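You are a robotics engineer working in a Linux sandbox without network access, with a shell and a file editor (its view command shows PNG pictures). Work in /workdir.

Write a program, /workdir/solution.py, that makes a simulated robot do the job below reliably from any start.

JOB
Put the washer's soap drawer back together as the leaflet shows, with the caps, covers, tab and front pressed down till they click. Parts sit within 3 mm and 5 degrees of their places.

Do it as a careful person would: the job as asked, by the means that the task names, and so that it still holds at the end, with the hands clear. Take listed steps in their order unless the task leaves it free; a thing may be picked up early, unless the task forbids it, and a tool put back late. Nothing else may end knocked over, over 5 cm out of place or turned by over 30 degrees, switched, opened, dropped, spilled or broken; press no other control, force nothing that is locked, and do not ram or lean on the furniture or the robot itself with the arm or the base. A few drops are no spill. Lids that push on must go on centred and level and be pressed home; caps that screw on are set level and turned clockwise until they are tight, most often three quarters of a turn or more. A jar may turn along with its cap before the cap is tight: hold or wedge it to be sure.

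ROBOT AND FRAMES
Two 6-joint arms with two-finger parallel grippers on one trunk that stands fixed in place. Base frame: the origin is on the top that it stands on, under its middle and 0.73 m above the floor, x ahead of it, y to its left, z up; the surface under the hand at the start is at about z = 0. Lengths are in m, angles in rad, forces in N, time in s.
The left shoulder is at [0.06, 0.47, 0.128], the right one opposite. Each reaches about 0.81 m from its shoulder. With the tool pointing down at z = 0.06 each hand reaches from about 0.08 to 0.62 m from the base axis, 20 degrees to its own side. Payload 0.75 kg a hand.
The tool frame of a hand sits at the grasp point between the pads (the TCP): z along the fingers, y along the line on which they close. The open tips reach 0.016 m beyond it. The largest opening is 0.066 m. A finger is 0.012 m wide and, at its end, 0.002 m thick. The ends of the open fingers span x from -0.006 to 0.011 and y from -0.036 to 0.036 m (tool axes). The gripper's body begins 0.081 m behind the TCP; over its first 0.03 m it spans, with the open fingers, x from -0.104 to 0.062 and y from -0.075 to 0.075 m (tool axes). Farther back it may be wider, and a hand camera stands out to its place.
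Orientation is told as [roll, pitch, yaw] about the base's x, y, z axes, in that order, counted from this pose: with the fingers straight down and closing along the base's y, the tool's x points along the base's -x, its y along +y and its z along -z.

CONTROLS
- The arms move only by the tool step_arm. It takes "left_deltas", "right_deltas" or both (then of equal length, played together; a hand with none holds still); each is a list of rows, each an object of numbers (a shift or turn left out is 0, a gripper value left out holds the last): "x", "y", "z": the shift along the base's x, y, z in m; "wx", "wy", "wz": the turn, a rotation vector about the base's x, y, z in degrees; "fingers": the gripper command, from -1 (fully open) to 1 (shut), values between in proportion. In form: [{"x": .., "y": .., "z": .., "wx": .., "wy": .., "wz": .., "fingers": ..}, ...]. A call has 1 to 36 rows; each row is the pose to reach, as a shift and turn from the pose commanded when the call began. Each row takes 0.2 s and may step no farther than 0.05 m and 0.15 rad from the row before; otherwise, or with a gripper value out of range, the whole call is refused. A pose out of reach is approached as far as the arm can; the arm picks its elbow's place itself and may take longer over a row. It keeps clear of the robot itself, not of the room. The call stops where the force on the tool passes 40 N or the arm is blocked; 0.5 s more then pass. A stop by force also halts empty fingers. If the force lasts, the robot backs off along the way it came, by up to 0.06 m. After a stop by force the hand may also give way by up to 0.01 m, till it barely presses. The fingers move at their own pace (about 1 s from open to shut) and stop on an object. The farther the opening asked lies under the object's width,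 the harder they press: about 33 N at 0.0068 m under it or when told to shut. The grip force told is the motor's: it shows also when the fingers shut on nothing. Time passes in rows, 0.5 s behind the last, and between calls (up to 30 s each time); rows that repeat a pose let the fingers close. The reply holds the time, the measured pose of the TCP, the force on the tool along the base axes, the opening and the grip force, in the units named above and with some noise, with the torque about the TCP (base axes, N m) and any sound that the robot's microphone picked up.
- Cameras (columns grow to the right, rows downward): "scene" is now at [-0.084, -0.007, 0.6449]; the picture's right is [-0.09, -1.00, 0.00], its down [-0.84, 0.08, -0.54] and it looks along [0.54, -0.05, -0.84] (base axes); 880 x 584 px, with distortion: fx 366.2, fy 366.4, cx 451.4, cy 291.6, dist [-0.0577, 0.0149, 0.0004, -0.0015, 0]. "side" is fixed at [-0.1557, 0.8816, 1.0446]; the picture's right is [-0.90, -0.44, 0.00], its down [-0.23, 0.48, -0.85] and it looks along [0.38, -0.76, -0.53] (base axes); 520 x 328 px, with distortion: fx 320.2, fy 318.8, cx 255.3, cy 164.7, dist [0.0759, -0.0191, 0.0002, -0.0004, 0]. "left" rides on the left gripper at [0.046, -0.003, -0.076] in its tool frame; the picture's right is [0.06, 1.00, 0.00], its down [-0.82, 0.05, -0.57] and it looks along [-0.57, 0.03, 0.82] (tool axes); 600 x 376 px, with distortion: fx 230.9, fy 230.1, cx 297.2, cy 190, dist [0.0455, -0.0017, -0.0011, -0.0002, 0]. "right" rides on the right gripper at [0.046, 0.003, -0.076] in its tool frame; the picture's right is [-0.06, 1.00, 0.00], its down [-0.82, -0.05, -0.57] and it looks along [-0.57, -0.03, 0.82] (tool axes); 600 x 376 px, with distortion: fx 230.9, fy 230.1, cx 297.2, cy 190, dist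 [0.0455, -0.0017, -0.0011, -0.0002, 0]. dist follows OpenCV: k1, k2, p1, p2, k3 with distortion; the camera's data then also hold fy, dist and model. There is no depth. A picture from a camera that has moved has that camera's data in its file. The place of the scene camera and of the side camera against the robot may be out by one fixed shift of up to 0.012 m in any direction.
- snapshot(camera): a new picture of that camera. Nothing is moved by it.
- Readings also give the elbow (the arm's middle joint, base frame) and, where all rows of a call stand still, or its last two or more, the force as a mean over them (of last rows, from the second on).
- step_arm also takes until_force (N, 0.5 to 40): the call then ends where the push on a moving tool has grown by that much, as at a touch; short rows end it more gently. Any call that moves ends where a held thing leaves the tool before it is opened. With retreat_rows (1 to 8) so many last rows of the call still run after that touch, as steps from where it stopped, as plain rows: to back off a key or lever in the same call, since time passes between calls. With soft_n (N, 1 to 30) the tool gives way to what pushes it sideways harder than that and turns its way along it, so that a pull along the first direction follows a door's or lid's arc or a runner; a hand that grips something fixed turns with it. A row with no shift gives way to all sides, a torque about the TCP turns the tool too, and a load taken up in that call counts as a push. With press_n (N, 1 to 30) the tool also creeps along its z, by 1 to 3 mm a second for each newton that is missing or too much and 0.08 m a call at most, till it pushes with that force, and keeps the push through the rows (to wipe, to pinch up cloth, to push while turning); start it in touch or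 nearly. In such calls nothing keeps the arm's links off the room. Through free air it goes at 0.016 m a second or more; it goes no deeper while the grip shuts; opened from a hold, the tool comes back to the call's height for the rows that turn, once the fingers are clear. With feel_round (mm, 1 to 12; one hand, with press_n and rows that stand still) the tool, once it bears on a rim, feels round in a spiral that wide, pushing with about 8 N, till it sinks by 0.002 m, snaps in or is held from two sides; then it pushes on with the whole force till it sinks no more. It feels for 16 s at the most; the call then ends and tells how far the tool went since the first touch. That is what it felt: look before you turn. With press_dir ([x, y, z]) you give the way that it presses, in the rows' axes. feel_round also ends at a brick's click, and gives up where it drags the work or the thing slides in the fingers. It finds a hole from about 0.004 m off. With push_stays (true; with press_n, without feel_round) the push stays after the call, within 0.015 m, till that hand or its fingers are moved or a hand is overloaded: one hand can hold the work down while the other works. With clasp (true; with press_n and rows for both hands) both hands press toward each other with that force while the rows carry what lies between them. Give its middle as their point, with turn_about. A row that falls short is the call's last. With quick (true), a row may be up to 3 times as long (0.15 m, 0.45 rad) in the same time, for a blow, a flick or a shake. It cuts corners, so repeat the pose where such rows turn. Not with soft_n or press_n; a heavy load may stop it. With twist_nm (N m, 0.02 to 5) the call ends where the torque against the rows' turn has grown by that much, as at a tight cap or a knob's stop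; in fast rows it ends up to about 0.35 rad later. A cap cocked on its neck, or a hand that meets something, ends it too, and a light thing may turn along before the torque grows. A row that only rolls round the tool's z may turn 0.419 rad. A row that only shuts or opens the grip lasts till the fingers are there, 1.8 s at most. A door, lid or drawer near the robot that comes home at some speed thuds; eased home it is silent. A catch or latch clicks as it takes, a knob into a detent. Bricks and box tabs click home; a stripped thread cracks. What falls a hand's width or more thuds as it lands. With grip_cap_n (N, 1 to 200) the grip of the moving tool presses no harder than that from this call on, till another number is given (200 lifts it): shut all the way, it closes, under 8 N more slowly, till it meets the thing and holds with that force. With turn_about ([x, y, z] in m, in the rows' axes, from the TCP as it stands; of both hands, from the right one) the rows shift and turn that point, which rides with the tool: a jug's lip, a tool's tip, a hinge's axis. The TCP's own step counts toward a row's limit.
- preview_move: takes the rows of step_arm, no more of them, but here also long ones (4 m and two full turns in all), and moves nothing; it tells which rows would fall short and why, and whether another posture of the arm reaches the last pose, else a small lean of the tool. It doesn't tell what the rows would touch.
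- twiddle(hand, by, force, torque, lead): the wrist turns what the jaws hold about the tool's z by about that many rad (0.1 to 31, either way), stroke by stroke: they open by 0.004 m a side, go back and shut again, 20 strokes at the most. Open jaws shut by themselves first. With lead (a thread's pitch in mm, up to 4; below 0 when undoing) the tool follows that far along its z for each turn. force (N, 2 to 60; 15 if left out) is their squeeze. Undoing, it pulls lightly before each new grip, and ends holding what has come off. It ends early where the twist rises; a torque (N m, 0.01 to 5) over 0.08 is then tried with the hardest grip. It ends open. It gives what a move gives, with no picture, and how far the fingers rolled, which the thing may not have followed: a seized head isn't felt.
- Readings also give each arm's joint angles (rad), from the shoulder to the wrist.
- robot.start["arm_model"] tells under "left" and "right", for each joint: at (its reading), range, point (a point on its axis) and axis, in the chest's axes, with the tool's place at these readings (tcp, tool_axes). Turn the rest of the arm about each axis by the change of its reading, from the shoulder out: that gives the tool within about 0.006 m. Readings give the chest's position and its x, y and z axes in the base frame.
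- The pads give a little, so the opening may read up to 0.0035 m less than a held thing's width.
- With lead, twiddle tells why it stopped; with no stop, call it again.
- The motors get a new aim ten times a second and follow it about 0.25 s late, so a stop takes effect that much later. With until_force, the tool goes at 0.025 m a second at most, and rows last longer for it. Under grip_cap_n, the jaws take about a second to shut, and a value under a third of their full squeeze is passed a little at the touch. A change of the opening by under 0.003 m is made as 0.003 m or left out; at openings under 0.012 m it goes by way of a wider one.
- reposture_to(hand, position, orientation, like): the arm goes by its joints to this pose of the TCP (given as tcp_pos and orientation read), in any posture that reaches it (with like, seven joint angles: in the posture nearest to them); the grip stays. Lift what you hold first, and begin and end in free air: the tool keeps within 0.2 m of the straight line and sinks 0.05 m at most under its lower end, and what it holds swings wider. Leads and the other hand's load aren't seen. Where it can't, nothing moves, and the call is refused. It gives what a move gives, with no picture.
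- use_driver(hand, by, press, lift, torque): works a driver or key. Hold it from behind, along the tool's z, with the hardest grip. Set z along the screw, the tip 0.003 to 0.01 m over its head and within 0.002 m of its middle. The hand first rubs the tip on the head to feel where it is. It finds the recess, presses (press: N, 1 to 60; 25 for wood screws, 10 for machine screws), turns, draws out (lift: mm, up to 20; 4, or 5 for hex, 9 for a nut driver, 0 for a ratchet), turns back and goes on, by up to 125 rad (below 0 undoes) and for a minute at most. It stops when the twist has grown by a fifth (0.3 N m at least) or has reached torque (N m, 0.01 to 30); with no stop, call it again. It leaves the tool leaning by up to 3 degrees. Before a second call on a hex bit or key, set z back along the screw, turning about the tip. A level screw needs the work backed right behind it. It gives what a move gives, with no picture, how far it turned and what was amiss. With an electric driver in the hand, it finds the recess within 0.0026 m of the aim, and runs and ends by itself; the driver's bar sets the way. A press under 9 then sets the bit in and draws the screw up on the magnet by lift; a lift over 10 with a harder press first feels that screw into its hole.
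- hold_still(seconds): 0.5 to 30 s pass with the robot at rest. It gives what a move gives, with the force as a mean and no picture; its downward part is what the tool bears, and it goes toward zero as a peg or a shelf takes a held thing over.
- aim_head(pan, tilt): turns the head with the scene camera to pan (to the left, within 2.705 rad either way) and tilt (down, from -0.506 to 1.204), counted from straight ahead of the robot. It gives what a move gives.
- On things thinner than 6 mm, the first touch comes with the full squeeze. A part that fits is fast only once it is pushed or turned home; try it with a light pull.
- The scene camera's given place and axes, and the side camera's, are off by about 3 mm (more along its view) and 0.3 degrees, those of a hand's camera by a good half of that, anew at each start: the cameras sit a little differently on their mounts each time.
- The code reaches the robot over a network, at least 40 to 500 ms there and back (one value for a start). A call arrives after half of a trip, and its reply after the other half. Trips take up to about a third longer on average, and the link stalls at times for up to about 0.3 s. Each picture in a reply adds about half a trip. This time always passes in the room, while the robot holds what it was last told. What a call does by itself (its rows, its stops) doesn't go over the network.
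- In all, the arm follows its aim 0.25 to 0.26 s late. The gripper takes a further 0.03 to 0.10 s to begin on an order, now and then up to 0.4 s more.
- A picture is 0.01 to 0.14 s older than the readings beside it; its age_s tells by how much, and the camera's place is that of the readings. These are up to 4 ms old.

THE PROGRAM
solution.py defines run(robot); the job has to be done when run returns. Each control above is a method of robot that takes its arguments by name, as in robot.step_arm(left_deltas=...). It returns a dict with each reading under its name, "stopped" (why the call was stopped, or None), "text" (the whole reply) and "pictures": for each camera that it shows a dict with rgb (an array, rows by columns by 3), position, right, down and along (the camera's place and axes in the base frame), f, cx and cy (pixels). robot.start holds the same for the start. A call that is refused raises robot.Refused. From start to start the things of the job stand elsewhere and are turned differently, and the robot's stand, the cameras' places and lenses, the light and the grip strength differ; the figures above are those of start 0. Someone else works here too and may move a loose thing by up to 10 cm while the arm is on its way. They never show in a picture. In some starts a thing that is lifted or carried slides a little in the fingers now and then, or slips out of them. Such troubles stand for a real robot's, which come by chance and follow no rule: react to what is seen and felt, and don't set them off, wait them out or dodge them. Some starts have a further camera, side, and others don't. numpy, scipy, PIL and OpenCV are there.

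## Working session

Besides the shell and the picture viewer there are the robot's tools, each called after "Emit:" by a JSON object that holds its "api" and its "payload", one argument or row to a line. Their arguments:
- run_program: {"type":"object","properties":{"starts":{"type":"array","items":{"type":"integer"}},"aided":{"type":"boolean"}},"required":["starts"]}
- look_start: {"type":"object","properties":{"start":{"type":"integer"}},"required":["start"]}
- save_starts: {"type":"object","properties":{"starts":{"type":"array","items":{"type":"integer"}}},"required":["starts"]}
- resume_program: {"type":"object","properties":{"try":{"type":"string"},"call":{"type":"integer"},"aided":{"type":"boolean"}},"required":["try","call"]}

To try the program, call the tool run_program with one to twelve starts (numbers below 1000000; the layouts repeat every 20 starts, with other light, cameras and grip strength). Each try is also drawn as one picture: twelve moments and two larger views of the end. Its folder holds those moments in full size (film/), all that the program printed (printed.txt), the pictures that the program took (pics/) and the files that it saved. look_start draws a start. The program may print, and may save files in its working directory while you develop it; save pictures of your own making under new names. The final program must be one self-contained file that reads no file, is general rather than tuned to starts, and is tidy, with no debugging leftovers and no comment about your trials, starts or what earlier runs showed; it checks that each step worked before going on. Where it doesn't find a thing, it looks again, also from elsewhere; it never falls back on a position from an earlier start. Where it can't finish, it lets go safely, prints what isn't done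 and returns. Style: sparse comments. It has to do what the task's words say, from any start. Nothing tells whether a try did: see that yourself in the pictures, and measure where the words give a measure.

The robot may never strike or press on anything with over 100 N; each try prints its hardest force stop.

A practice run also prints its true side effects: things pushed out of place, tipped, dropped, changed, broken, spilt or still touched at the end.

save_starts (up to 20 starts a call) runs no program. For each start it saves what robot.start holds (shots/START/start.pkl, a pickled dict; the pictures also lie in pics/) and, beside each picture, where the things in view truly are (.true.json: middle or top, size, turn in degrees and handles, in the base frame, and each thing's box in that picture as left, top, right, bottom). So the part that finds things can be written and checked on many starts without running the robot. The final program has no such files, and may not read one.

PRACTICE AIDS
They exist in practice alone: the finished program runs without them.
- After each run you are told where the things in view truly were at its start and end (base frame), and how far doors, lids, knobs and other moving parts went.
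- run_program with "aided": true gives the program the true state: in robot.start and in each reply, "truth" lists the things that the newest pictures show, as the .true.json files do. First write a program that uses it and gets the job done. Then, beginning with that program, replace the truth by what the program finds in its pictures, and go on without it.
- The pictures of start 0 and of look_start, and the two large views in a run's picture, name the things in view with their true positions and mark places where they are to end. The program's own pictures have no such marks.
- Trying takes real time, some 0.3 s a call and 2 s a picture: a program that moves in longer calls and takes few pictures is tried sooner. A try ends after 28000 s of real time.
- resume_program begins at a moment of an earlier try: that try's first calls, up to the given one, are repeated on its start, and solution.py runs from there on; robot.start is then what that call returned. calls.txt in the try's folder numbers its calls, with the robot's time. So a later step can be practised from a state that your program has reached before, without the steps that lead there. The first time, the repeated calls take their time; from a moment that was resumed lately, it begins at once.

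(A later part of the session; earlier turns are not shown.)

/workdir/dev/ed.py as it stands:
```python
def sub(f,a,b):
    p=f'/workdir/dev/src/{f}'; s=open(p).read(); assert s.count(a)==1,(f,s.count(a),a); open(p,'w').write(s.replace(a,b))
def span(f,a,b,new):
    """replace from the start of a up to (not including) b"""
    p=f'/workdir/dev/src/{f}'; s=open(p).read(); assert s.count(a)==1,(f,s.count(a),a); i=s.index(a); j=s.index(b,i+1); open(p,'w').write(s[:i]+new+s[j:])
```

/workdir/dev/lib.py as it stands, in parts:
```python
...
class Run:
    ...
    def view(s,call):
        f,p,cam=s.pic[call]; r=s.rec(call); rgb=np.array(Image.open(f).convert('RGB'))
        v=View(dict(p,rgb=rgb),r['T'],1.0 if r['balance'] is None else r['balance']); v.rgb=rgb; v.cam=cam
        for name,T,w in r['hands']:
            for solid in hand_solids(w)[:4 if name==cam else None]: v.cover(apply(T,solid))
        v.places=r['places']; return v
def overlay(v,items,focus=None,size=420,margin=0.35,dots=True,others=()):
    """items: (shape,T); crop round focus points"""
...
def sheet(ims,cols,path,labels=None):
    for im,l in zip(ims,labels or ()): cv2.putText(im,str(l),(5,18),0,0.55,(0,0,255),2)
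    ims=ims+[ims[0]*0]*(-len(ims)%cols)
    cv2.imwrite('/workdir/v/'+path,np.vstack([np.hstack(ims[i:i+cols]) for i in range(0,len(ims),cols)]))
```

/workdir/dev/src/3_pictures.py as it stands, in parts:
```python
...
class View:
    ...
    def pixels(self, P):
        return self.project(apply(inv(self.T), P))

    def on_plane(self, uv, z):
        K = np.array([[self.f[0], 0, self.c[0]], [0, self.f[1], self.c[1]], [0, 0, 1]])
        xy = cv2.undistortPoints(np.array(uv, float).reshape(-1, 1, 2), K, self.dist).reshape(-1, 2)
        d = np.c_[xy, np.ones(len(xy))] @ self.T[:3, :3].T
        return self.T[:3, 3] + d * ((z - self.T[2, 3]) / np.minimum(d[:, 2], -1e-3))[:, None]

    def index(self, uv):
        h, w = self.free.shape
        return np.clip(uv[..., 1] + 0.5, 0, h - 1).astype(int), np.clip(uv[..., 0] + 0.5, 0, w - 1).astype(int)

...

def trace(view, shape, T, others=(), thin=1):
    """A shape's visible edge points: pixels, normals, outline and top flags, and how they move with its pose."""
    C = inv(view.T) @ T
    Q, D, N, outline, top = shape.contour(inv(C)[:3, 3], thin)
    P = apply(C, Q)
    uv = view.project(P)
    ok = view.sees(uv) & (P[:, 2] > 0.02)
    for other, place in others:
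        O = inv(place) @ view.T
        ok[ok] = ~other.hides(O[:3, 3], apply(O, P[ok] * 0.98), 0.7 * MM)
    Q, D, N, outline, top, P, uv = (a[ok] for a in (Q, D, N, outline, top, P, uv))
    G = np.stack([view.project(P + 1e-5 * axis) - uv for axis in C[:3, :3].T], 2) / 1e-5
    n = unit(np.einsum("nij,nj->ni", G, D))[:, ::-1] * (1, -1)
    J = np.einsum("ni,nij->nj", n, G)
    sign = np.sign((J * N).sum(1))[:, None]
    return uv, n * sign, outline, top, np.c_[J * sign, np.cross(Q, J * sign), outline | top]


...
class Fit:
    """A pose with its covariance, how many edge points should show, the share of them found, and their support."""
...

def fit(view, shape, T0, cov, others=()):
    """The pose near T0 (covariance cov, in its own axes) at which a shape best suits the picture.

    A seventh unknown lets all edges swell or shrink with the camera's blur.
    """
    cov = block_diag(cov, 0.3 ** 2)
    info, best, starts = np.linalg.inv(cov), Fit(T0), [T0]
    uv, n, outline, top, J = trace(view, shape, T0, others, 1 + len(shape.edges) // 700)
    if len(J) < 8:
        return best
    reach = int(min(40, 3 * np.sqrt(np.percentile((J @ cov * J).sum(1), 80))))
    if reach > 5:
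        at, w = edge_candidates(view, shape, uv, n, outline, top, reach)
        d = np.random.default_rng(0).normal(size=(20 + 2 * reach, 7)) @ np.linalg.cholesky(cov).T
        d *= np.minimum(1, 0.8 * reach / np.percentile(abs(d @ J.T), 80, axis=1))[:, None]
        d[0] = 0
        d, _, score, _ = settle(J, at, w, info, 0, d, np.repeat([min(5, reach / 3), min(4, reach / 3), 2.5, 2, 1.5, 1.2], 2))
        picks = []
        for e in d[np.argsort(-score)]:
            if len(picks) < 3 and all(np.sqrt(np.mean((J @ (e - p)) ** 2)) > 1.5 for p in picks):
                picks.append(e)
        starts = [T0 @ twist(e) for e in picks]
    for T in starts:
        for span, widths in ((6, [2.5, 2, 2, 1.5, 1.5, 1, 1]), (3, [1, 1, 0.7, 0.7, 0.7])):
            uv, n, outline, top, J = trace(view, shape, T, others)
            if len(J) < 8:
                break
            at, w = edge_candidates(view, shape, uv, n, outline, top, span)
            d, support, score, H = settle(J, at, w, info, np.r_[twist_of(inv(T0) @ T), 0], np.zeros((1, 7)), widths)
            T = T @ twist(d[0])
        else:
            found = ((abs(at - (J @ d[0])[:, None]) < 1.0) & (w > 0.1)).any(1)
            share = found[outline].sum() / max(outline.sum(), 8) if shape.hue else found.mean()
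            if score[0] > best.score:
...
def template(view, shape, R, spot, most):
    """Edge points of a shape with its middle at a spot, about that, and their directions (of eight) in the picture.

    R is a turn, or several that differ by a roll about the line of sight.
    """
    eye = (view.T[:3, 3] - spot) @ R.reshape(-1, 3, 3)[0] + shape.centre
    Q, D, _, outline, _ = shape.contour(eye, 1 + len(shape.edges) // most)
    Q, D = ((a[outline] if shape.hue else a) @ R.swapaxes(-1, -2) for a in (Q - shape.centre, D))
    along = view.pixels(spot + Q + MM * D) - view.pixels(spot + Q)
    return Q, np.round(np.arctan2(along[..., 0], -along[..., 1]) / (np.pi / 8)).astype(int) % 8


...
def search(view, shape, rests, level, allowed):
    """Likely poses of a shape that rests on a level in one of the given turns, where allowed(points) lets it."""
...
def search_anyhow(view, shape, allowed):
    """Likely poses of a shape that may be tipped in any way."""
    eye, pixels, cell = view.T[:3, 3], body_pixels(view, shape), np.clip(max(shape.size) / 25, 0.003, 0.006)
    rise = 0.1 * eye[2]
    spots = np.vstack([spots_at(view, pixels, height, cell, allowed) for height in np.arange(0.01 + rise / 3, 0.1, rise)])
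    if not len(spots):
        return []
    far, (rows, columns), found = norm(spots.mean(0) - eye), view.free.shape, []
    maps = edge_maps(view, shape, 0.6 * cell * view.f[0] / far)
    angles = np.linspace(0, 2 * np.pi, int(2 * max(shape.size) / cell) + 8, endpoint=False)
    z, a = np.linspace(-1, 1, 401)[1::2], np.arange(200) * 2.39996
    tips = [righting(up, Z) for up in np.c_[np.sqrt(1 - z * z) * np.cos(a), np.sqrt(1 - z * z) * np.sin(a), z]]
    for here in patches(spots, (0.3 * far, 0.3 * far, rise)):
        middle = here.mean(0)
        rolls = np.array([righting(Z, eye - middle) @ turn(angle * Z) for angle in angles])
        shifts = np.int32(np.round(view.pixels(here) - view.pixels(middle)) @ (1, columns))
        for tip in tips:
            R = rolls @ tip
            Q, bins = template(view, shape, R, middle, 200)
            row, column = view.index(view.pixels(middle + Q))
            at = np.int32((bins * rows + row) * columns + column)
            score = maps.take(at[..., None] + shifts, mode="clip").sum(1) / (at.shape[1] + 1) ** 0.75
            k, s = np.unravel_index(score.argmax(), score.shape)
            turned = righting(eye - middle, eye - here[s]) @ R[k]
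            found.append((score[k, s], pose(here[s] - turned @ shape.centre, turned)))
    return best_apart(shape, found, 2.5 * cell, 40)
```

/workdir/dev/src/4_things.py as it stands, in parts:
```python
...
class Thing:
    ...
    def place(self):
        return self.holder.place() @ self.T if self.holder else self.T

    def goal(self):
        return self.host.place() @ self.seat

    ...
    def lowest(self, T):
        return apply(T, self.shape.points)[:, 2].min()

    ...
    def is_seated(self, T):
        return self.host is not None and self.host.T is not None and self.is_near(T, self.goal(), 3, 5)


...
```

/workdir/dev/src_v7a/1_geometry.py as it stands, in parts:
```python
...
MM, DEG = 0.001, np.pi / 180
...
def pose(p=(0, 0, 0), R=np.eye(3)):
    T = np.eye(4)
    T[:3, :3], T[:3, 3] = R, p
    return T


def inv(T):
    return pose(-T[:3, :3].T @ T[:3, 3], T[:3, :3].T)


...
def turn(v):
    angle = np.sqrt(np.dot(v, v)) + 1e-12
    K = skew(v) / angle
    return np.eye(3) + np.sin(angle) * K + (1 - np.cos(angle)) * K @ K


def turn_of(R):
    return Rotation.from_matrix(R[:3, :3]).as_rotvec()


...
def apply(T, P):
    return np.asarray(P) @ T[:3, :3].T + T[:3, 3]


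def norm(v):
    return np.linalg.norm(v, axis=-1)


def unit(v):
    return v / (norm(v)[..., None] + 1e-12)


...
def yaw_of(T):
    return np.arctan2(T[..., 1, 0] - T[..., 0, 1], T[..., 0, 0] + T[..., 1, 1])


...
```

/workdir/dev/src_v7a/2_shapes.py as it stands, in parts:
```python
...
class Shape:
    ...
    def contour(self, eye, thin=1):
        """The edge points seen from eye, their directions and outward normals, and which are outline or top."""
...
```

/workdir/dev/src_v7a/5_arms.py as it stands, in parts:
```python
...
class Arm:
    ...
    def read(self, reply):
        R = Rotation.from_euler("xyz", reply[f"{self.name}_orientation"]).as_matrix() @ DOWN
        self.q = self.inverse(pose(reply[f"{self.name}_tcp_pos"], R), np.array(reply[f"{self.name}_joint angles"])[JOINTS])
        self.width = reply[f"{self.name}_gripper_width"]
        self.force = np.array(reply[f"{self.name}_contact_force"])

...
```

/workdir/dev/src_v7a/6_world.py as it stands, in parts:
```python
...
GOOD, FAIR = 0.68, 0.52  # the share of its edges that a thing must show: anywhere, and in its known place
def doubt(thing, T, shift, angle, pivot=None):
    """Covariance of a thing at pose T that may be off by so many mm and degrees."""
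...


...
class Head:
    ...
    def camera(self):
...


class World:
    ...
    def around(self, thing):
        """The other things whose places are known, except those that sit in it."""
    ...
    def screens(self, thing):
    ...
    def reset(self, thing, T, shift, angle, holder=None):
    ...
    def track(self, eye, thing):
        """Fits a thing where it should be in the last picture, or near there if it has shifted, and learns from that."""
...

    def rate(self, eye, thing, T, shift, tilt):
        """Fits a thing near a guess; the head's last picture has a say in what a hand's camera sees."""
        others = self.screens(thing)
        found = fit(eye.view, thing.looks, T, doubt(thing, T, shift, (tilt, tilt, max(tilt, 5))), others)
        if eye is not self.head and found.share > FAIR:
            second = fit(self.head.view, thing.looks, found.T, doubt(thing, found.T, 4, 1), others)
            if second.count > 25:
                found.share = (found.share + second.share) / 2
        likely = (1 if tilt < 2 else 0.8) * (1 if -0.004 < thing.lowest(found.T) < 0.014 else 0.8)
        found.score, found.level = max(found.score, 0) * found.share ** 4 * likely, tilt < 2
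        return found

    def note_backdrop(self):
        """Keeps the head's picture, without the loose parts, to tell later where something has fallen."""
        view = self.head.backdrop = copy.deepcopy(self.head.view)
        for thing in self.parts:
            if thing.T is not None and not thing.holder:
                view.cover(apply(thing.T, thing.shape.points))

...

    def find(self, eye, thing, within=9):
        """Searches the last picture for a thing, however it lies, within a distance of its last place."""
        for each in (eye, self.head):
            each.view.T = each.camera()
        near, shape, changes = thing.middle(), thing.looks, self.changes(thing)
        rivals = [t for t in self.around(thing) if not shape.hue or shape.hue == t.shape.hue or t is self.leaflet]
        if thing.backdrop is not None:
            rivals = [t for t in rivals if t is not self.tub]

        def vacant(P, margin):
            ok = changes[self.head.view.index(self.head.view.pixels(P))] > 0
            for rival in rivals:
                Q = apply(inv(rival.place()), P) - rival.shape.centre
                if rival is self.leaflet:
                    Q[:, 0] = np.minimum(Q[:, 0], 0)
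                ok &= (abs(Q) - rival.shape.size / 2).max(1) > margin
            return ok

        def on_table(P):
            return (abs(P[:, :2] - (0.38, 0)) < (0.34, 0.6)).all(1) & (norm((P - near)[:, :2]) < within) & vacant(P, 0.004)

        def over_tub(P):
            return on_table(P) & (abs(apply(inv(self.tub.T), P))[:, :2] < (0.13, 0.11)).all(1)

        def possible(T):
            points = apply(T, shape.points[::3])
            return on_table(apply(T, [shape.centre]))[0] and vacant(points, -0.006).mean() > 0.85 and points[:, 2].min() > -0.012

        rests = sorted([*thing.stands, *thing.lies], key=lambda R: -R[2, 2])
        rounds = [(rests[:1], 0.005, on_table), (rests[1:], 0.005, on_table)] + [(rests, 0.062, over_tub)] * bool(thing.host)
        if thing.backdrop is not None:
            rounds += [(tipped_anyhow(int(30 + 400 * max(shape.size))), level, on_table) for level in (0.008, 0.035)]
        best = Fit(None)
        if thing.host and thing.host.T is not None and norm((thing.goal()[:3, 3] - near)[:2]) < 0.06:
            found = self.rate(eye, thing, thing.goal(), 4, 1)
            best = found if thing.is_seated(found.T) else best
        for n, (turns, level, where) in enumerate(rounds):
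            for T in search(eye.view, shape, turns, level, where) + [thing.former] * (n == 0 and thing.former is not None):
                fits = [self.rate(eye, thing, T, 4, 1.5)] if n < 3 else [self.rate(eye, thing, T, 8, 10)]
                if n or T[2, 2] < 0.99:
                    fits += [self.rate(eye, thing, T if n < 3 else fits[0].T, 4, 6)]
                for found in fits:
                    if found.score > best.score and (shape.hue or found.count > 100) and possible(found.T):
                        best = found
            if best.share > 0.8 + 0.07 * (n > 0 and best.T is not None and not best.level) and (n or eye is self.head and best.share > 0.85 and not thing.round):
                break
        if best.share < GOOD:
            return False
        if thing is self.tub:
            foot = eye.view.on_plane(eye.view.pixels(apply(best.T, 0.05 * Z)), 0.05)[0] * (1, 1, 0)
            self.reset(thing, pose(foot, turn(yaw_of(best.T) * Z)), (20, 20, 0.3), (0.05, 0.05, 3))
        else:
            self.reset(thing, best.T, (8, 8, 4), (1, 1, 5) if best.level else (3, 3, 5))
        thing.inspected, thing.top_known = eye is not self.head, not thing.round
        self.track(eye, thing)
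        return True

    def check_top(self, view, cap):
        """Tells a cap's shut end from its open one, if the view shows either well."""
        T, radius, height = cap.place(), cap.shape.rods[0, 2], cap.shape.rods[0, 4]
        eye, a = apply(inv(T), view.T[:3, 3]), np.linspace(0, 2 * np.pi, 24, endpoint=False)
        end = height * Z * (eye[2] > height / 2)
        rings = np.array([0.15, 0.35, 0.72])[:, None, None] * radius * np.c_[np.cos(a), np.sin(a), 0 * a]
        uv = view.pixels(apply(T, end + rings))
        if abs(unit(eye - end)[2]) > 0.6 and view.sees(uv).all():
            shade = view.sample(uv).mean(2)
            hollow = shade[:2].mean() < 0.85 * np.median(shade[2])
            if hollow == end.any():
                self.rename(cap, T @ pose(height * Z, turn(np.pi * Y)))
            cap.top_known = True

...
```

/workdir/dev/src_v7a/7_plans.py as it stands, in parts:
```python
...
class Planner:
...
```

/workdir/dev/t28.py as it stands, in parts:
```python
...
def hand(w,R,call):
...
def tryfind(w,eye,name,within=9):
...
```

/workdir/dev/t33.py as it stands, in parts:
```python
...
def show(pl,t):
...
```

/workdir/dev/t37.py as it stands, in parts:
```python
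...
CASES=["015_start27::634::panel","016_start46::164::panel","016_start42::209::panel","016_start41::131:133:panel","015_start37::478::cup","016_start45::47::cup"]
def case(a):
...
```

```bash
cd /workdir/dev; cat > /tmp/e8.py <<'E'
exec(open('/workdir/dev/ed.py').read())
span('6_world.py','    def rate(self','    def note_backdrop','''    def rate(self, eye, thing, T, tilt, depth=0.0):
        """Fits a thing near a guess whose tilt (degrees) and distance (m) may be out; the head has a say in it."""
        others, sight = self.screens(thing), np.r_[unit(apply(inv(T), eye.view.T[:3, 3]) - thing.shape.centre), 0, 0, 0]
        cov = doubt(thing, T, 4, (tilt, tilt, max(tilt, 5))) + np.outer(sight, sight) * depth ** 2
        found = fit(eye.view, thing.looks, T, cov, others)
        if eye is not self.head and found.share > FAIR:
            second = fit(self.head.view, thing.looks, found.T, found.cov + doubt(thing, found.T, 4, 1), others)
            if second.count > 25:
                found.share = (found.share + second.share) / 2
        found.level = tilt < 2
        likely = (1 if found.level else 0.8) * (1 if -0.004 < thing.lowest(found.T) < 0.014 else 0.8)
        found.score = max(found.score, 0) * found.share ** 4 * likely
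        return found

''')
span('6_world.py','    def find(self','    def check_top','''    def find(self, eye, thing, within=9):
        """Searches the last picture for a thing, however it lies, within a distance of its last place."""
        for each in (eye, self.head):
            each.view.T = each.camera()
        near, shape, changes, handled = thing.middle(), thing.looks, self.changes(thing), thing.backdrop is not None
        rivals = [t for t in self.around(thing) if not shape.hue or shape.hue == t.shape.hue or t is self.leaflet]
        rivals = [t for t in rivals if not (handled and t is self.tub)]

        def vacant(P, margin):
            ok = changes[self.head.view.index(self.head.view.pixels(P))] > 0
            for rival in rivals:
                Q = apply(inv(rival.place()), P) - rival.shape.centre
                if rival is self.leaflet:
                    Q[:, 0] = np.minimum(Q[:, 0], 0)
                ok &= (abs(Q) - rival.shape.size / 2).max(1) > margin
            return ok

        def on_table(P):
            return (abs(P[:, :2] - (0.38, 0)) < (0.34, 0.6)).all(1) & (norm((P - near)[:, :2]) < within) & vacant(P, 0.004)

        def over_tub(P):
            return on_table(P) & (abs(apply(inv(self.tub.T), P))[:, :2] < (0.13, 0.11)).all(1)

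        def better(old, new):
            middle, points = apply(new.T, [shape.centre]), apply(new.T, shape.points[::3])
            if new.score <= old.score or not shape.hue and new.count <= 100 or points[:, 2].min() < -0.012:
                return old
            return new if on_table(middle)[0] and vacant(points, -0.006).mean() > 0.85 else old

        best = Fit(None)
        if thing.host and thing.host.T is not None and norm((thing.goal()[:3, 3] - near)[:2]) < 0.06:
            found = self.rate(eye, thing, thing.goal(), 1)
            best = found if thing.is_seated(found.T) else best
        rests = sorted([*thing.stands, *thing.lies], key=lambda R: -R[2, 2])
        rounds = [(rests[:1], 0.005, on_table), (rests[1:], 0.005, on_table)] + [(rests, 0.062, over_tub)] * bool(thing.host)
        for n, (turns, level, where) in enumerate(rounds):
            for T in search(eye.view, shape, turns, level, where) + [thing.former] * (n == 0 and thing.former is not None):
                for tilt in (1.5, 6) if n or T[2, 2] < 0.99 else (1.5,):
                    best = better(best, self.rate(eye, thing, T, tilt))
            if best.share > (0.8 if n else 0.85 if eye is self.head and not thing.round else 1):
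                break
        if handled and not (best.level and best.share > 0.87):
            for T in search_anyhow(eye.view, shape, on_table):
                best = better(best, self.rate(eye, thing, self.rate(eye, thing, T, 8, 0.02).T, 5, 0.01))
        if best.share < GOOD:
            return False
        if thing is self.tub:
            foot = eye.view.on_plane(eye.view.pixels(apply(best.T, 0.05 * Z)), 0.05)[0] * (1, 1, 0)
            self.reset(thing, pose(foot, turn(yaw_of(best.T) * Z)), (20, 20, 0.3), (0.05, 0.05, 3))
        else:
            self.reset(thing, best.T, *(((8, 8, 4), (1, 1, 5)) if best.level else (8, (4, 4, 5))))
        thing.inspected, thing.top_known = eye is not self.head, not thing.round
        self.track(eye, thing)
        return True

''')
E
python3 /tmp/e8.py; cat > t36.py <<'E'
# dropped things: RUN_startS:before_call:head_call:hand_call:thing
import sys; A=sys.argv[1:]
exec(open('/workdir/dev/t37.py').read())
ims=[];labs=[]
for a in A[1:]:
    R,w,t,tr,h,c=case(a); name=a.split(':')[-1]; print(a)
    t.T=t.former=None; t.last_seen=np.array([.35,0,0])
    for eye,call,within in [(w.head,h,9)]+([(hand(w,R,int(c)),c,.2)] if c else []):
        tryfind(w,eye,name,within)
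        e=min((t.middle()-x['centre'] for x in tr),key=norm); print('     err',e*1000,flush=True)
        if t.T is not None:
            im=overlay(eye.view,[(t.shape,t.place())],size=300,margin=.3); ims.append(im); labs.append(a[9:11]+':'+call)
    if t.T is not None: t.top_known=True; show(Planner(w),t)
sheet(ims,7,A[0],labs)
E
export OMP_NUM_THREADS=1 OPENBLAS_NUM_THREADS=1
(timeout 550 python3 t36.py ov1.png 015_start22::308:310:"right gate" 015_start36::635:637:"left gate" 016_start47::36:38:"left gate" 016_start51::138:140:tab > /tmp/o1.txt 2>&1 &
timeout 550 python3 t36.py ov2.png 015_start27::634::panel 016_start46::164::panel 016_start42::209::panel 015_start37::478::cup 016_start45::47::cup 016_start41::131:133:panel > /tmp/o2.txt 2>&1; wait); cut -c1-200 /tmp/o1.txt /tmp/o2.txt
```

```text
015_start22::308:310:right gate
  scene right gate True moved 207 up 0.13 seated False 147/0.89/8/0.1 146/0.88/8/-0.2 147/0.88/8/0.1 119/0.87/7/-0.2 107/0.91/7/0.1 cpu 3.0
     err [-32.69   8.41  38.18]
  right right gate True moved 54 up 0.00 seated False 120/0.87/9/0.0 120/0.87/9/0.0 120/0.86/9/0.0 120/0.87/9/0.0 120/0.86/9/0.0 cpu 9.2
     err [ 1.84 -1.41 -1.83]
   no hand can bring the right gate from where it is to its place 0.9s
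015_start36::635:637:left gate
  scene left gate True moved 299 up 0.76 seated False 84/0.82/4/0.8 116/0.77/4/0.7 108/0.74/3/0.7 116/0.65/3/-0.6 108/0.65/3/-0.7 cpu 2.4
     err [ 21.26 -18.27  -4.01]
  right left gate True moved 24 up 0.00 seated False 81/0.87/10/0.0 81/0.86/8/0.0 81/0.86/8/0.0 82/0.86/7/0.0 91/0.52/1/-0.1 cpu 1.0
     err [ 3.45 -2.75 -2.62]
  plan left gate right False False [ 0.  0. 10.] [1. 0. 0.] lean 30 -> 30 up 0.0 [ 0.17 -0.01  0.03] 3.8s
016_start47::36:38:left gate
  scene left gate True moved 117 up 0.57 seated False 123/0.96/13/0.6 141/0.97/13/0.6 123/0.95/13/0.6 141/0.96/13/0.6 123/0.95/13/0.6 cpu 4.1
     err [ 18.56   0.43 -17.83]
  right left gate True moved 23 up 0.58 seated False 129/0.87/8/0.6 130/0.86/8/0.6 77/0.78/2/-0.3 80/0.77/2/-0.3 71/0.69/1/-0.3 cpu 15.2
     err [ 4.41 -0.69 -0.05]
  plan left gate right True True [ 0.  0. 61.] [1. 0. 0.] lean 31 -> 24 up 1.0 [ 0.43 -0.    0.04] 0.2s
016_start51::138:140:tab
  scene release tab True moved 177 up 1.00 seated False 41/1.00/10/1.0 41/1.00/10/1.0 41/0.85/4/1.0 41/0.85/4/1.0 28/0.61/1/1.0 cpu 0.2
     err [ 36.79  -0.22 -37.21]
  right release tab True moved 49 up -0.47 seated False 108/0.97/11/-0.5 105/0.97/11/-0.5 108/0.96/9/-0.5 108/0.95/8/-0.5 93/0.92/8/-0.4 cpu 6.3
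     err [ 2.7   4.16 -2.71]
   no hand can bring the release tab from where it is to its place 0.6s
015_start27::634::panel
  scene front panel True moved 333 up -0.22 seated False 278/0.94/41/0.2 368/0.85/38/-0.3 330/0.86/38/0.2 261/0.92/35/0.2 331/0.84/35/0.2 cpu 33.9
     err [  82.43 -130.07   -5.61]
  plan front panel right False True [-7.9  0.  68.3] [0.71 0.   0.71] lean 50 -> 53 up 1.0 [ 0.15 -0.16  0.04] 0.5s
016_start46::164::panel
  scene front panel True moved 208 up 0.20 seated False 370/0.86/44/0.3 356/0.90/42/-0.1 372/0.85/41/-0.4 376/0.85/41/-0.4 273/0.92/39/0.2 cpu 39.3
     err [-53.24   8.07  52.72]
  plan front panel right False True [-4.1  0.  70. ] [1. 0. 0.] lean 60 -> 24 up 1.0 [ 0.17 -0.01  0.04] 0.4s
016_start42::209::panel
  scene front panel True moved 195 up 0.08 seated False 310/0.88/40/0.1 310/0.88/39/0.1 318/0.88/29/-0.2 319/0.80/25/-0.1 310/0.86/25/0.2 cpu 10.8
     err [ 2.42  0.48 -0.85]
  plan front panel right False True [  9. -55.  49.] [0. 1. 0.] lean 3 -> 2 up 0.0 [ 0.15 -0.16  0.01] 0.4s
015_start37::478::cup
  scene liquid cup True moved 119 up -0.03 seated False 189/0.95/36/-0.0 189/0.95/34/0.0 172/0.92/23/-0.7 178/0.90/23/-0.7 202/0.86/19/-0.0 cpu 31.4
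     err [-25.54  10.26  55.05]
  plan liquid cup left False True [41.5  0.  62. ] [0. 1. 0.] lean 60 -> 32 up 1.0 [ 0.17 -0.01  0.04] 0.2s
016_start45::47::cup
  scene liquid cup True moved 260 up -0.37 seated False 204/0.92/28/-0.5 204/0.91/27/-0.5 202/0.89/23/-0.5 202/0.89/23/-0.5 202/0.87/19/-0.4 cpu 40.4
     err [ -62.71 -136.     27.96]
  plan liquid cup right False True [41.5  0.  62. ] [1. 0. 0.] lean 21 -> 6 up 0.0 [0.17 0.06 0.03] 0.4s
016_start41::131:133:panel
  scene front panel True moved 258 up -0.12 seated False 379/0.79/29/-0.3 374/0.78/27/-0.4 369/0.79/27/-0.1 185/0.89/25/-0.1 360/0.79/24/0.3 cpu 43.7
     err [ 197.93 -153.09   43.99]
  right front panel False moved 0  185/0.68/9/0.9 238/0.72/8/-0.6 238/0.72/8/-0.6 183/0.68/7/0.9 196/0.69/7/-0.7 cpu 23.8
     err [ 197.93 -153.09   43.99]
```

View /workdir/v/ov2.png

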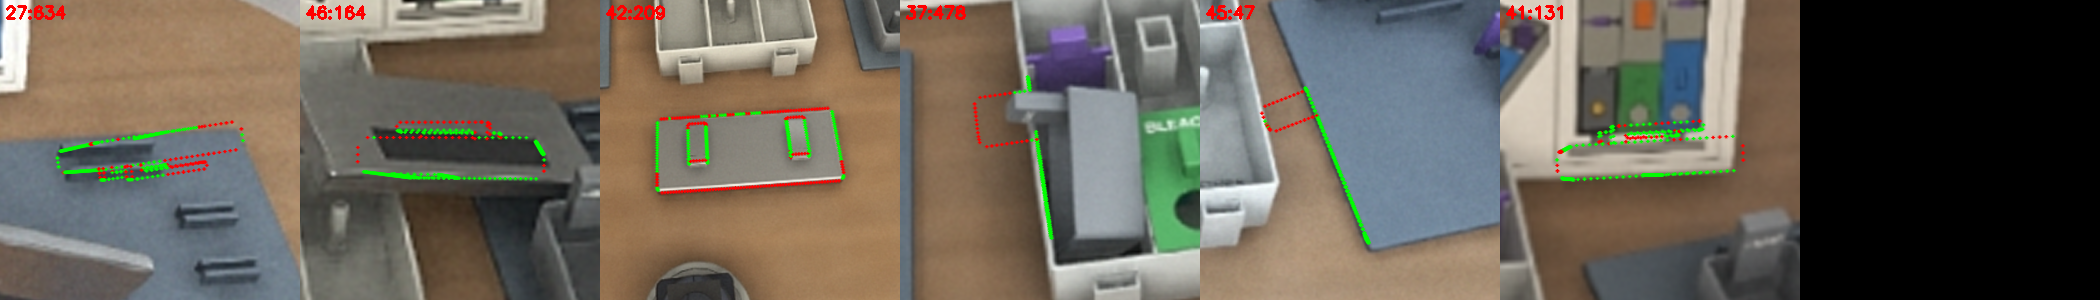

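```bash
cd /workdir/dev; cat > /tmp/e9.py <<'E'
exec(open('/workdir/dev/ed.py').read())
sub('3_pictures.py','''def trace(view, shape, T, others=(), thin=1):''','''def distinct(uv, gap):
    """Picks one of each group of points that fall together in a picture."""
    return np.sort(np.unique(np.round(uv / gap) @ (1, 1e5), return_index=True)[1])


def trace(view, shape, T, others=(), thin=1, gap=0):''')
sub('3_pictures.py','''    Q, D, N, outline, top, P, uv = (a[ok] for a''','''    if gap:
        ok = np.flatnonzero(ok)[distinct(uv[ok], gap)]
    Q, D, N, outline, top, P, uv = (a[ok] for a''')
sub('3_pictures.py','def fit(view, shape, T0, cov, others=()):','def fit(view, shape, T0, cov, others=(), gap=0):')
sub('3_pictures.py','others, 1 + len(shape.edges) // 700)','others, 1 + len(shape.edges) // 700, gap)')
sub('3_pictures.py','trace(view, shape, T, others)\n','trace(view, shape, T, others, 1, gap)\n')
span('3_pictures.py','    eye = (view.T[:3, 3] - spot) @','    along = view','''    first, thin = R.reshape(-1, 3, 3)[0], 1 + len(shape.edges) // most
    Q, D, _, outline, _ = shape.contour((view.T[:3, 3] - spot) @ first + shape.centre, thin)
    Q, D = (a[outline] if shape.hue else a for a in (Q - shape.centre, D))
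    keep = distinct(view.pixels(spot + Q @ first.T), thin * shape.step * view.f[0] / norm(view.T[:3, 3] - spot))
    Q, D = (a[keep] @ R.swapaxes(-1, -2) for a in (Q, D))
''')
sub('6_world.py','found = fit(eye.view, thing.looks, T, cov, others)','found = fit(eye.view, thing.looks, T, cov, others, 2)')
sub('6_world.py','doubt(thing, found.T, 4, 1), others)','doubt(thing, found.T, 4, 1), others, 2)')
sub('6_world.py','new.count <= 100','new.count <= 60')
sub('6_world.py','second.count > 25','second.count > 15')
E
python3 /tmp/e9.py
export OMP_NUM_THREADS=1 OPENBLAS_NUM_THREADS=1
(timeout 550 python3 t36.py ov1.png 015_start22::308:310:"right gate" 015_start36::635:637:"left gate" 016_start47::36:38:"left gate" 016_start51::138:140:tab 016_start41::131:133:panel > /tmp/o1.txt 2>&1 &
timeout 550 python3 t36.py ov2.png 015_start27::634::panel 016_start46::164::panel 016_start42::209::panel 015_start37::478::cup 016_start45::47::cup  > /tmp/o2.txt 2>&1; wait); cut -c1-200 /tmp/o1.txt /tmp/o2.txt
```

```text
015_start22::308:310:right gate
  scene right gate True moved 207 up 0.16 seated False 57/0.93/5/0.2 43/0.93/4/0.3 40/1.00/4/-0.3 57/0.88/3/0.1 48/0.91/3/0.1 cpu 2.9
     err [-32.26   8.35  37.6 ]
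  right right gate True moved 53 up 0.00 seated False 118/0.91/11/-0.0 118/0.90/10/-0.0 118/0.90/10/-0.0 118/0.89/10/-0.0 118/0.89/10/-0.0 cpu 9.8
     err [ 1.84 -1.4  -1.84]
   no hand can bring the right gate from where it is to its place 0.9s
015_start36::635:637:left gate
  scene left gate False moved 0  35/0.71/1/0.4 36/0.65/1/0.4 48/0.64/1/-0.8 42/0.60/1/-0.4 41/0.63/1/-0.8 cpu 2.3
     err [-72. 102. -40.]
  right left gate False moved 0  103/0.47/0/-0.4 103/0.46/0/-0.4 102/0.45/0/-0.5 103/0.44/0/-0.4 106/0.43/0/-0.3 cpu 2.1
     err [-72. 102. -40.]
016_start47::36:38:left gate
  scene left gate True moved 114 up 0.58 seated False 95/0.97/10/0.6 98/0.99/9/0.6 98/0.96/9/0.6 98/0.97/9/0.6 98/0.98/9/0.6 cpu 4.1
     err [-3.12  0.16  6.3 ]
  right left gate True moved 10 up 0.58 seated False 128/0.88/8/0.6 127/0.86/8/0.6 128/0.88/7/0.6 127/0.84/7/0.6 127/0.84/7/0.6 cpu 13.4
     err [ 4.4  -0.69 -0.05]
  plan left gate right True True [ 0.  0. 61.] [1. 0. 0.] lean 31 -> 24 up 1.0 [ 0.43 -0.    0.04] 0.2s
016_start51::138:140:tab
  scene release tab True moved 178 up 1.00 seated False 24/1.00/6/1.0 22/1.00/5/1.0 23/0.68/1/1.0 23/0.63/1/1.0 18/0.56/0/1.0 cpu 0.2
     err [ 38.02  -0.33 -38.68]
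  right release tab True moved 51 up -0.47 seated False 105/0.95/9/-0.5 92/0.95/9/-0.4 91/0.94/8/-0.4 105/0.92/8/-0.5 106/0.93/7/-0.5 cpu 6.6
     err [ 2.66  4.14 -2.66]
   no hand can bring the release tab from where it is to its place 0.6s
016_start41::131:133:panel
  scene front panel True moved 111 up 0.86 seated False 156/0.84/18/0.9 161/0.81/17/0.9 234/0.73/12/1.0 235/0.73/12/1.0 236/0.72/10/1.0 cpu 30.5
     err [16.75 -1.16 -1.64]
  right front panel False moved 0  168/0.72/7/0.6 162/0.70/7/0.9 158/0.67/7/0.9 204/0.68/7/-0.6 171/0.70/6/0.6 cpu 20.7
     err [16.75 -1.16 -1.64]
015_start27::634::panel
  scene front panel True moved 214 up 0.93 seated False 213/0.94/25/0.9 187/0.93/20/0.9 184/0.72/9/0.5 180/0.71/7/0.5 68/0.88/6/0.1 cpu 30.6
     err [  9.67  -6.38 -10.45]
  plan front panel right True True [-4.1  0.  70. ] [1. 0. 0.] lean 14 -> 8 up 1.0 [ 0.24 -0.05  0.04] 0.4s
016_start46::164::panel
  scene front panel True moved 200 up 0.77 seated False 154/0.81/12/0.8 151/0.80/12/0.8 175/0.76/10/0.8 176/0.75/10/0.8 194/0.71/6/0.9 cpu 34.3
     err [-12.19  19.42  45.88]
  plan front panel right True True [-4.1  0.  70. ] [1. 0. 0.] lean 16 -> 24 up 1.0 [ 0.25 -0.06  0.04] 0.4s
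016_start42::209::panel
  scene front panel True moved 195 up 0.07 seated False 273/0.88/34/0.1 276/0.87/33/0.1 279/0.82/25/-0.1 274/0.86/23/-0.2 270/0.87/23/0.2 cpu 10.9
     err [ 2.43  0.48 -0.96]
  plan front panel right False True [  9. -55.  49.] [0. 1. 0.] lean 2 -> 2 up 0.0 [ 0.15 -0.16  0.01] 0.4s
015_start37::478::cup
  scene liquid cup False moved 0  45/1.00/12/-0.9 46/1.00/10/-1.0 45/1.00/10/-0.9 45/1.00/10/-0.9 45/1.00/10/-0.9 cpu 26.3
     err [ 22.  18. -54.]
016_start45::47::cup
  scene liquid cup True moved 123 up 0.87 seated False 176/0.93/20/0.9 177/0.92/19/0.9 183/0.91/19/0.9 183/0.91/19/0.9 172/0.91/16/0.9 cpu 31.6
     err [ 3.65 -3.42 -0.88]
  plan liquid cup left True True [41.5  0.  62. ] [0. 1. 0.] lean 30 -> 8 up 1.0 [ 0.27 -0.01  0.04] 0.3s
```

```bash
cd /workdir/dev; cat > /tmp/a.py <<'E'
import sys; A=sys.argv[1:]
exec(open('/workdir/dev/t37.py').read())
TR=pickle.load(open('/workdir/dev/greytrue.pkl','rb'))
_ba=best_apart
def best_apart(shape,found,gap,most):
    if most>10:
        pr=shape.centre+(np.eye(3)-1/3)*shape.size; G=apply(TRUE,pr); f=sorted(found,key=lambda f:-f[0])
        d=[norm(v.pixels(apply(T,pr))-v.pixels(G)).max()+norm(turn_of(inv(T)@TRUE))/DEG/3 for s,T in f]
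        print('  n',len(f),'top',[round(x[0],2) for x in f[:40:8]],[(int(i),round(d[i],1),round(f[i][0],2),np.round((apply(f[i][1],shape.centre)-apply(TRUE,shape.centre))*1000),round(norm(turn_of(inv(f[i][1])@TRUE))/DEG)) for i in np.argsort(d)[:3]])
        for i in np.argsort(d)[:3]:
            a=w.rate(w.head,t,f[i][1],8,.02); b=w.rate(w.head,t,a.T,5,.01); print('    ',a.count,round(a.share,2),b.count,round(b.share,2),round(b.score))
    return _ba(shape,found,gap,most)
for k in A:
    a=CASES[int(k)]; R,w,t,tr,h,c=case(a); TRUE=TR[a]; v=w.head.view; t.T=t.former=None; t.last_seen=np.array([.35,0,0])
    b=w.rate(w.head,t,TRUE,5,.01); print(a,b.count,b.share,b.score,w.changes(t)[v.index(v.pixels(apply(TRUE,t.shape.points)))].mean())
    tryfind(w,w.head,a.split(':')[-1])
E
export OMP_NUM_THREADS=1 OPENBLAS_NUM_THREADS=1
(python3 /tmp/a.py 1 0 > /tmp/o1.txt 2>&1 & python3 /tmp/a.py 4 5 > /tmp/o2.txt 2>&1; wait); sed 's/np.float..//g' /tmp/o1.txt /tmp/o2.txt | cut -c1-300
```

```text
016_start46::164::panel 163 0.9202453987730062 22.15163209089772 1.0
  n 6400 top [(1.5), (1.45), (1.43), (1.42), (1.41)] [(48, (5.2), (1.39), array([ 12.,  -6., -17.]), 5), (317, (11.3), (1.26), array([-36.,  18.,  48.]), 11), (99, (12.9), (1.34), array([ 24.,   0., -17.]), 17)]
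     160 0.93 160 0.92 22
     167 0.86 166 0.91 17
     172 0.63 171 0.61 3
  scene front panel True moved 200 up 0.77 seated False 160/0.93/22/-0.0 160/0.93/18/-0.0 166/0.91/17/-0.0 167/0.86/13/-0.1 154/0.81/12/0.8 cpu 34.4
015_start27::634::panel 217 0.9723502304147466 37.3645168673424 1.0
  n 5000 top [(1.41), (1.3), (1.25), (1.24), (1.23)] [(2, (9.5), (1.36), array([ 36., -16., -53.]), 9), (331, (9.5), (1.12), array([-6.,  8., 12.]), 9), (4, (10.5), (1.33), array([ 36., -16., -53.]), 12)]
     187 0.93 213 0.94 25
     218 0.96 217 0.97 37
     174 0.71 171 0.74 7
  scene front panel True moved 214 up 0.93 seated False 217/0.97/37/0.9 218/0.96/35/0.9 213/0.94/25/0.9 213/0.94/25/0.9 187/0.93/20/0.9 cpu 31.6
015_start37::478::cup 102 0.8627450980392157 11.386530137590455 1.0
  n 5200 top [(1.86), (1.71), (1.69), (1.67), (1.64)] [(95, (8.7), (1.51), array([-32.,   0.,  43.]), 6), (251, (18.5), (1.39), array([ 17.,   4., -22.]), 24), (68, (19.1), (1.56), array([ 21.,  -7., -22.]), 17)]
     109 0.86 101 0.88 10
     49 0.67 47 0.62 1
     79 0.91 53 0.94 8
  scene liquid cup False moved 0  45/1.00/12/-0.9 46/1.00/10/-1.0 101/0.88/10/0.3 45/1.00/10/-0.9 45/1.00/10/-0.9 cpu 26.8
016_start45::47::cup 181 0.9281767955801105 20.479553098601993 0.9583333333333334
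  n 6400 top [(1.74), (1.59), (1.55), (1.54), (1.53)] [(1, (5.4), (1.72), array([-9.,  2., 16.]), 4), (11, (6.6), (1.58), array([ 33.,  -5., -49.]), 4), (299, (15.3), (1.36), array([-17.,   2.,  16.]), 12)]
     183 0.91 183 0.91 19
     168 0.89 177 0.92 19
     185 0.9 182 0.93 21
  scene liquid cup True moved 123 up 0.87 seated False 182/0.93/21/0.9 176/0.93/20/0.9 177/0.92/19/0.9 177/0.92/19/0.9 183/0.91/19/0.9 cpu 35.4
```

```bash
cd /workdir/dev; cat > /tmp/e10.py <<'E'
exec(open('/workdir/dev/ed.py').read())
sub('3_pictures.py','rise = 0.1 * eye[2]','rise = 0.012 + 0.05 * eye[2]')
sub('3_pictures.py','2.5 * cell, 40)','2.5 * cell, 120)')
sub('6_world.py','''        rests = sorted([*thing.stands''','''        former = [] if thing.former is None else [thing.former]
        rests = sorted([*thing.stands''')
sub('6_world.py','+ [thing.former] * (n == 0 and thing.former is not None):','+ former * (n == 0):')
sub('6_world.py','search_anyhow(eye.view, shape, on_table):','search_anyhow(eye.view, shape, on_table) + former:')
E
python3 /tmp/e10.py; cat t11.py | cut -c1-250; ls ../shots | tr '\n' ' '
export OMP_NUM_THREADS=1 OPENBLAS_NUM_THREADS=1
(timeout 550 python3 t11.py 0,1,2,3,4,5,6,7,8,9 > /tmp/o1.txt 2>&1 &
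timeout 550 python3 t36.py ov2.png 015_start27::634::panel 016_start46::164::panel 015_start37::478::cup 016_start45::47::cup 016_start51::138:140:tab  > /tmp/o2.txt 2>&1; timeout 300 python3 t11.py 10,11,12,13,14,15,16,17,18,19 > /tmp/o3.txt 2>&1; wait); cut -c1-200 /tmp/o2.txt; cut -c1-260 /tmp/o1.txt /tmp/o3.txt | head -50
```

```text
# offline: find everything in the start picture, then plan
import sys,pickle,glob,time
exec(''.join(open(f).read() for f in sorted(glob.glob('/workdir/dev/src/[1-9]_*.py'))+['/workdir/dev/debug.py']))
import json
class Fake:
    Refused=Exception
    def __init__(s,n):
        s.start=pickle.load(open(f'/workdir/shots/{n}/start.pkl','rb'))
        s.tr=[x for x in json.load(open(f'/workdir/shots/{n}/pics/000_scene.true.json')).values() if isinstance(x,list)][0]
    def snapshot(s,camera): return dict(pictures={camera:s.start['pictures'][camera]},truth=s.tr,text='')
CFG["replay"]=1
for n in map(int,sys.argv[1].split(',')):
    print('START',n); REC=Recorder(Fake(n)); job=Job(REC); w=job.world; h=w.head
    w.snap(h); w.find(h,w.tub); w.snap(h)
    for thing in sorted(w.things[1:], key=lambda t: (t is not w.leaflet, not t.shape.hue)): w.find(h,thing)
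    if len(sys.argv)>2:
      for a in w.arms: a.q=a.joints_for(a.rest,a.q)
      for t in w.parts:
        if t.T is None: continue
        for k in range(5):
            try: m=job.planner.plan(t)
            except Trouble: break
            t.T=m.goal; t.top_known=True
            if m.seats:
                hov=shifted(m.goal,(t.travel+.01)*Z)@inv(m.hold); o=w.other(m.arm); q=m.arm.q; m.arm.q=m.arm.joints_for(hov,m.arm.at)
                V=job.planner.beside(o,apply(m.goal,(0,0,t.travel+.018)),(hov,m.goal@inv(m.hold))); m.arm.q=q
                print('   watcher',V and (V[-1][:3,3]*1000,round(o.heading(V[-1])[0]/DEG),round(lean(V[-1])/DEG)))
                break
    print('cpu',time.process_time())
0 1 10 11 12 13 14 15 16 17 18 19 2 3 4 5 6 7 8 9 015_start27::634::panel
  scene front panel True moved 226 up 0.49 seated False 187/0.89/17/0.9 184/0.88/16/0.9 184/0.72/9/0.5 177/0.78/8/1.0 172/0.76/8/1.0 cpu 33.8
     err [ 40.24 -32.77 -52.01]
  plan front panel right False True [-4.1  0.  70. ] [1. 0. 0.] lean 61 -> 8 up 1.0 [ 0.15 -0.16  0.04] 0.4s
016_start46::164::panel
  scene front panel True moved 205 up -0.03 seated False 164/0.93/18/-0.0 161/0.93/18/-0.0 161/0.92/17/-0.0 161/0.92/17/-0.0 160/0.93/17/-0.0 cpu 38.1
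     err [  9.18  -1.58 -13.67]
  plan front panel right False True [-7.9  0.  13.7] [ 0.71  0.   -0.71] lean 43 -> 46 up -1.0 [ 0.17 -0.01  0.04] 0.7s
015_start37::478::cup
  scene liquid cup True moved 64 up 0.27 seated False 45/1.00/12/-0.9 101/0.87/12/0.3 103/0.86/11/0.3 45/1.00/10/-0.9 44/1.00/9/-1.0 cpu 27.3
     err [-1.67 -1.1   2.5 ]
  plan liquid cup left False True [41.5  0.  62. ] [1. 0. 0.] lean 52 -> 24 up 1.0 [ 0.17 -0.01  0.04] 0.2s
016_start45::47::cup
  scene liquid cup True moved 127 up 0.86 seated False 182/0.93/21/0.9 180/0.93/20/0.9 177/0.92/19/0.9 176/0.91/18/0.9 175/0.90/18/0.9 cpu 34.6
     err [ 0.9  -3.06  3.49]
  plan liquid cup left True True [41.5  0.  62. ] [0. 1. 0.] lean 31 -> 8 up 1.0 [ 0.27 -0.01  0.04] 0.3s
016_start51::138:140:tab
  scene release tab True moved 178 up 1.00 seated False 24/1.00/6/1.0 22/1.00/5/1.0 23/0.68/1/1.0 23/0.63/1/1.0 18/0.56/0/1.0 cpu 0.2
     err [ 38.02  -0.33 -38.68]
  right release tab True moved 51 up -0.45 seated False 102/0.96/10/-0.4 102/0.95/10/-0.4 102/0.95/9/-0.4 102/0.94/9/-0.4 105/0.95/9/-0.5 cpu 9.3
     err [ 2.15  3.95 -2.16]
   no hand can bring the release tab from where it is to its place 0.6s
START 0
[1 0s]   track scene tub ok 1729/0.81/382 1729/0.81/382  [374.9 -55.3  29. ] err [-0.1  9.7 -0. ]
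[1 0s]   find ok scene tub 639/0.81/59/1.0 632/0.81/57/1.0 638/0.80/57/1.0 577/0.67/21/1.0 cpu 4
[2 0s]   track scene leaflet ok 102/0.87/25 101/0.87/25  [596.5 -13.7 132.9] err [-19.5   9.3  -0.1]
[2 0s]   find ok scene leaflet 103/0.83/11/0.9 102/0.83/9/0.9 114/0.52/1/0.9 197/0.44/1/0.9 cpu 6
[2 0s]   track scene bleach cap ok 55/0.98/13 55/1.00/13  at [288.4 264.5  25.7] up 1.00 yaw 112 err [ 1.4 13.5 -3.3]
[2 0s]   find ok scene bleach cap 31/0.97/6/1.0 29/0.97/6/1.0 33/0.85/3/-0.0 30/0.90/3/-0.1 cpu 7
[2 0s]   track scene softener cap ok 55/0.96/13 55/0.96/13  at [290.6 204.   25.2] up 1.00 yaw 67 err [ 1.6 13.  -3.8]
[2 0s]   find ok scene softener cap 29/0.97/6/1.0 24/0.92/2/-0.1 35/0.69/1/-0.0 32/0.69/1/0.0 cpu 7
[2 0s]   track scene softener cover ok 315/0.96/49 315/0.96/49  at [405.9 158.   19.9] up 1.00 yaw 2 err [ 2.9 11.  -1.1]
[2 0s]   find ok scene softener cover 127/0.99/23/1.0 127/0.98/22/1.0 127/1.00/21/1.0 128/0.97/20/1.0 cpu 7
[2 0s]   track scene bleach cover ok 315/0.97/50 315/0.97/50  at [433.  275.4  19.1] up 1.00 yaw 10 err [ 4.  12.4 -1.9]
[2 0s]   find ok scene bleach cover 119/0.91/13/1.0 118/0.88/11/1.0 119/0.89/11/1.0 115/0.80/6/1.0 cpu 7
[2 0s]   track scene right gate ok 141/0.73/20 141/0.74/20  at [ 349.9 -375.9   39.6] up 1.00 yaw -2 err [ 3.9  4.1 -4.4]
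[2 0s]   find ok scene right gate 70/0.83/4/1.0 70/0.76/3/1.0 71/0.70/2/1.0 69/0.62/1/1.0 cpu 8
[2 0s]   track scene left gate ok 129/0.75/16 129/0.80/17  at [ 397.4 -375.8   38.8] up 1.00 yaw 179 err [ 4.4  4.2 -5.2]
[2 0s]   find ok scene left gate 62/0.78/3/1.0 61/0.73/2/1.0 57/0.77/2/1.0 59/0.68/1/1.0 cpu 9
[2 0s]   track scene release tab ok 105/0.67/13 105/0.66/13  at [ 296.7 -380.7   21. ] up -1.00 yaw 10 err [ 8.7 -0.7 -3. ]
[2 0s]   find ok scene release tab 51/0.74/2/-1.0 49/0.69/2/-1.0 49/0.69/1/-1.0 39/0.64/1/1.0 cpu 9
[2 0s]   track scene short cap ok 52/1.00/16 52/1.00/16   err [ 0.4 12.1 -2.9]
[2 0s]   find ok scene short cap 27/1.00/8/1.0 31/0.94/6/0.0 27/0.96/6/-0.0 30/0.97/5/0.1 cpu 9
[2 0s]   track scene liquid cup ok 262/0.92/65 262/0.90/65  at [ 326.  -257.8   42.7] up 1.00 yaw 0 err [ 1.   7.2 -2.3]
[2 0s]   find ok scene liquid cup 123/0.89/19/1.0 121/0.84/15/1.0 116/0.83/12/1.0 116/0.83/11/1.0 cpu 13
[2 0s]   track scene front panel ok 340/0.75/76 340/0.75/76  at [ 466.6 -360.8   33.6] up 0.66 yaw -179 err [-72.4  14.2  20.6]
[2 0s]   find ok scene front panel 140/0.75/7/0.7 138/0.74/7/0.8 142/0.73/6/0.7 139/0.72/6/0.7 cpu 44
cpu 44.447688388
START 1
[3 0s]   track scene tub ok 1643/0.90/420 1643/0.90/420  [377.1 -58.   29. ] err [2.1 7.  0. ]
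[3 0s]   find ok scene tub 824/0.90/136/1.0 827/0.90/136/1.0 830/0.89/135/1.0 773/0.70/37/1.0 cpu 48
[4 0s]   track scene leaflet FAIL 143/0.47/22 143/0.48/22  [596.  -86.9 135.8] err [-22.   12.1   2.8]
[4 0s]   find ok scene leaflet 89/0.74/5/0.9 91/0.51/1/0.9 181/0.36/0/0.9 198/0.32/0/0.9 cpu 51
[4 0s]   track scene bleach cap ok 55/1.00/13 55/1.00/13  at [295.9 254.4  24.5] up 1.00 yaw -22 err [ 3.9  9.4 -4.5]
[4 0s]   find ok scene bleach cap 38/1.00/9/1.0 35/1.00/9/1.0 36/1.00/5/0.1 34/0.97/4/-0.1 cpu 51
[4 0s]   track scene softener cap ok 55/1.00/14 55/1.00/14  at [296.1 193.9  24.7] up 1.00 yaw 22 err [ 4.1  8.9 -4.3]
[4 0s]   find ok scene softener cap 35/1.00/9/1.0 40/0.75/2/-0.0 39/0.74/2/0.0 43/0.77/2/-0.1 cpu 51
[4 0s]   track scene softener cover ok 314/0.88/51 314/0.90/51  at [409.4 145.1  19.1] up 1.00 yaw 0 err [ 4.4  8.1 -1.9]
[4 0s]   find ok scene softener cover 161/0.91/22/1.0 162/0.91/22/1.0 166/0.87/18/1.0 158/0.82/12/1.0 cpu 52
[4 0s]   track scene bleach cover ok 316/0.93/55 316/0.93/55  at [409.2 242.1  18.3] up 1.00 yaw 0 err [ 4.2  9.1 -2.7]
[4 0s]   find ok scene bleach cover 159/0.99/27/1.0 156/0.95/23/1.0 155/0.94/22/1.0 151/0.88/16/1.0 cpu 52
[4 0s]   track scene right gate ok 140/0.94/23 140/0.93/23  at [ 403.6 -366.6   39. ] up 1.00 yaw -172 err [ 8.6  1.4 -5. ]
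[4 0s]   find ok scene right gate 89/0.90/9/1.0 90/0.89/8/1.0 91/0.89/8/1.0 88/0.90/7/1.0 cpu 52
[4 0s]   track scene left gate ok 140/0.92/21 140/0.92/21  at [ 355.6 -373.3   39.9] up 1.00 yaw 8 err [ 7.6  1.7 -4.1]
[4 0s]   find ok scene left gate 95/0.89/8/1.0 90/0.89/8/1.0 89/0.88/7/1.0 89/0.87/6/1.0 cpu 52
[4 0s]   track scene release tab ok 81/0.86/19 81/0.86/19  at [ 298.  -383.6   18.6] up 1.00 yaw -170 err [ 7.   0.4 -5.4]
[4 0s]   find ok scene release tab 53/0.87/7/1.0 52/0.84/6/1.0 51/0.86/6/1.0 52/0.84/5/1.0 cpu 52
[4 0s]   track scene short cap ok 52/1.00/16 52/1.00/16   err [ 2.6  7.9 -2.4]
[4 0s]   find ok scene short cap 30/1.00/9/1.0 34/0.79/2/0.1 32/0.75/2/0.0 33/0.76/2/-0.1 cpu 53
[4 0s]   track scene liquid cup ok 260/0.87/67 260/0.90/68  at [ 316.4 -260.8   42.3] up 1.00 yaw 9 err [ 6.4  4.2 -2.7]
[4 0s]   find ok scene liquid cup 162/0.96/35/1.0 166/0.92/29/1.0 162/0.90/28/1.0 142/0.68/6/1.0 cpu 56
[4 0s]   track scene front panel ok 256/0.88/58 256/0.88/58  at [ 451.8 -298.9   48. ] up 1.00 yaw 8 err [ 4.8  6.1 -1. ]
```

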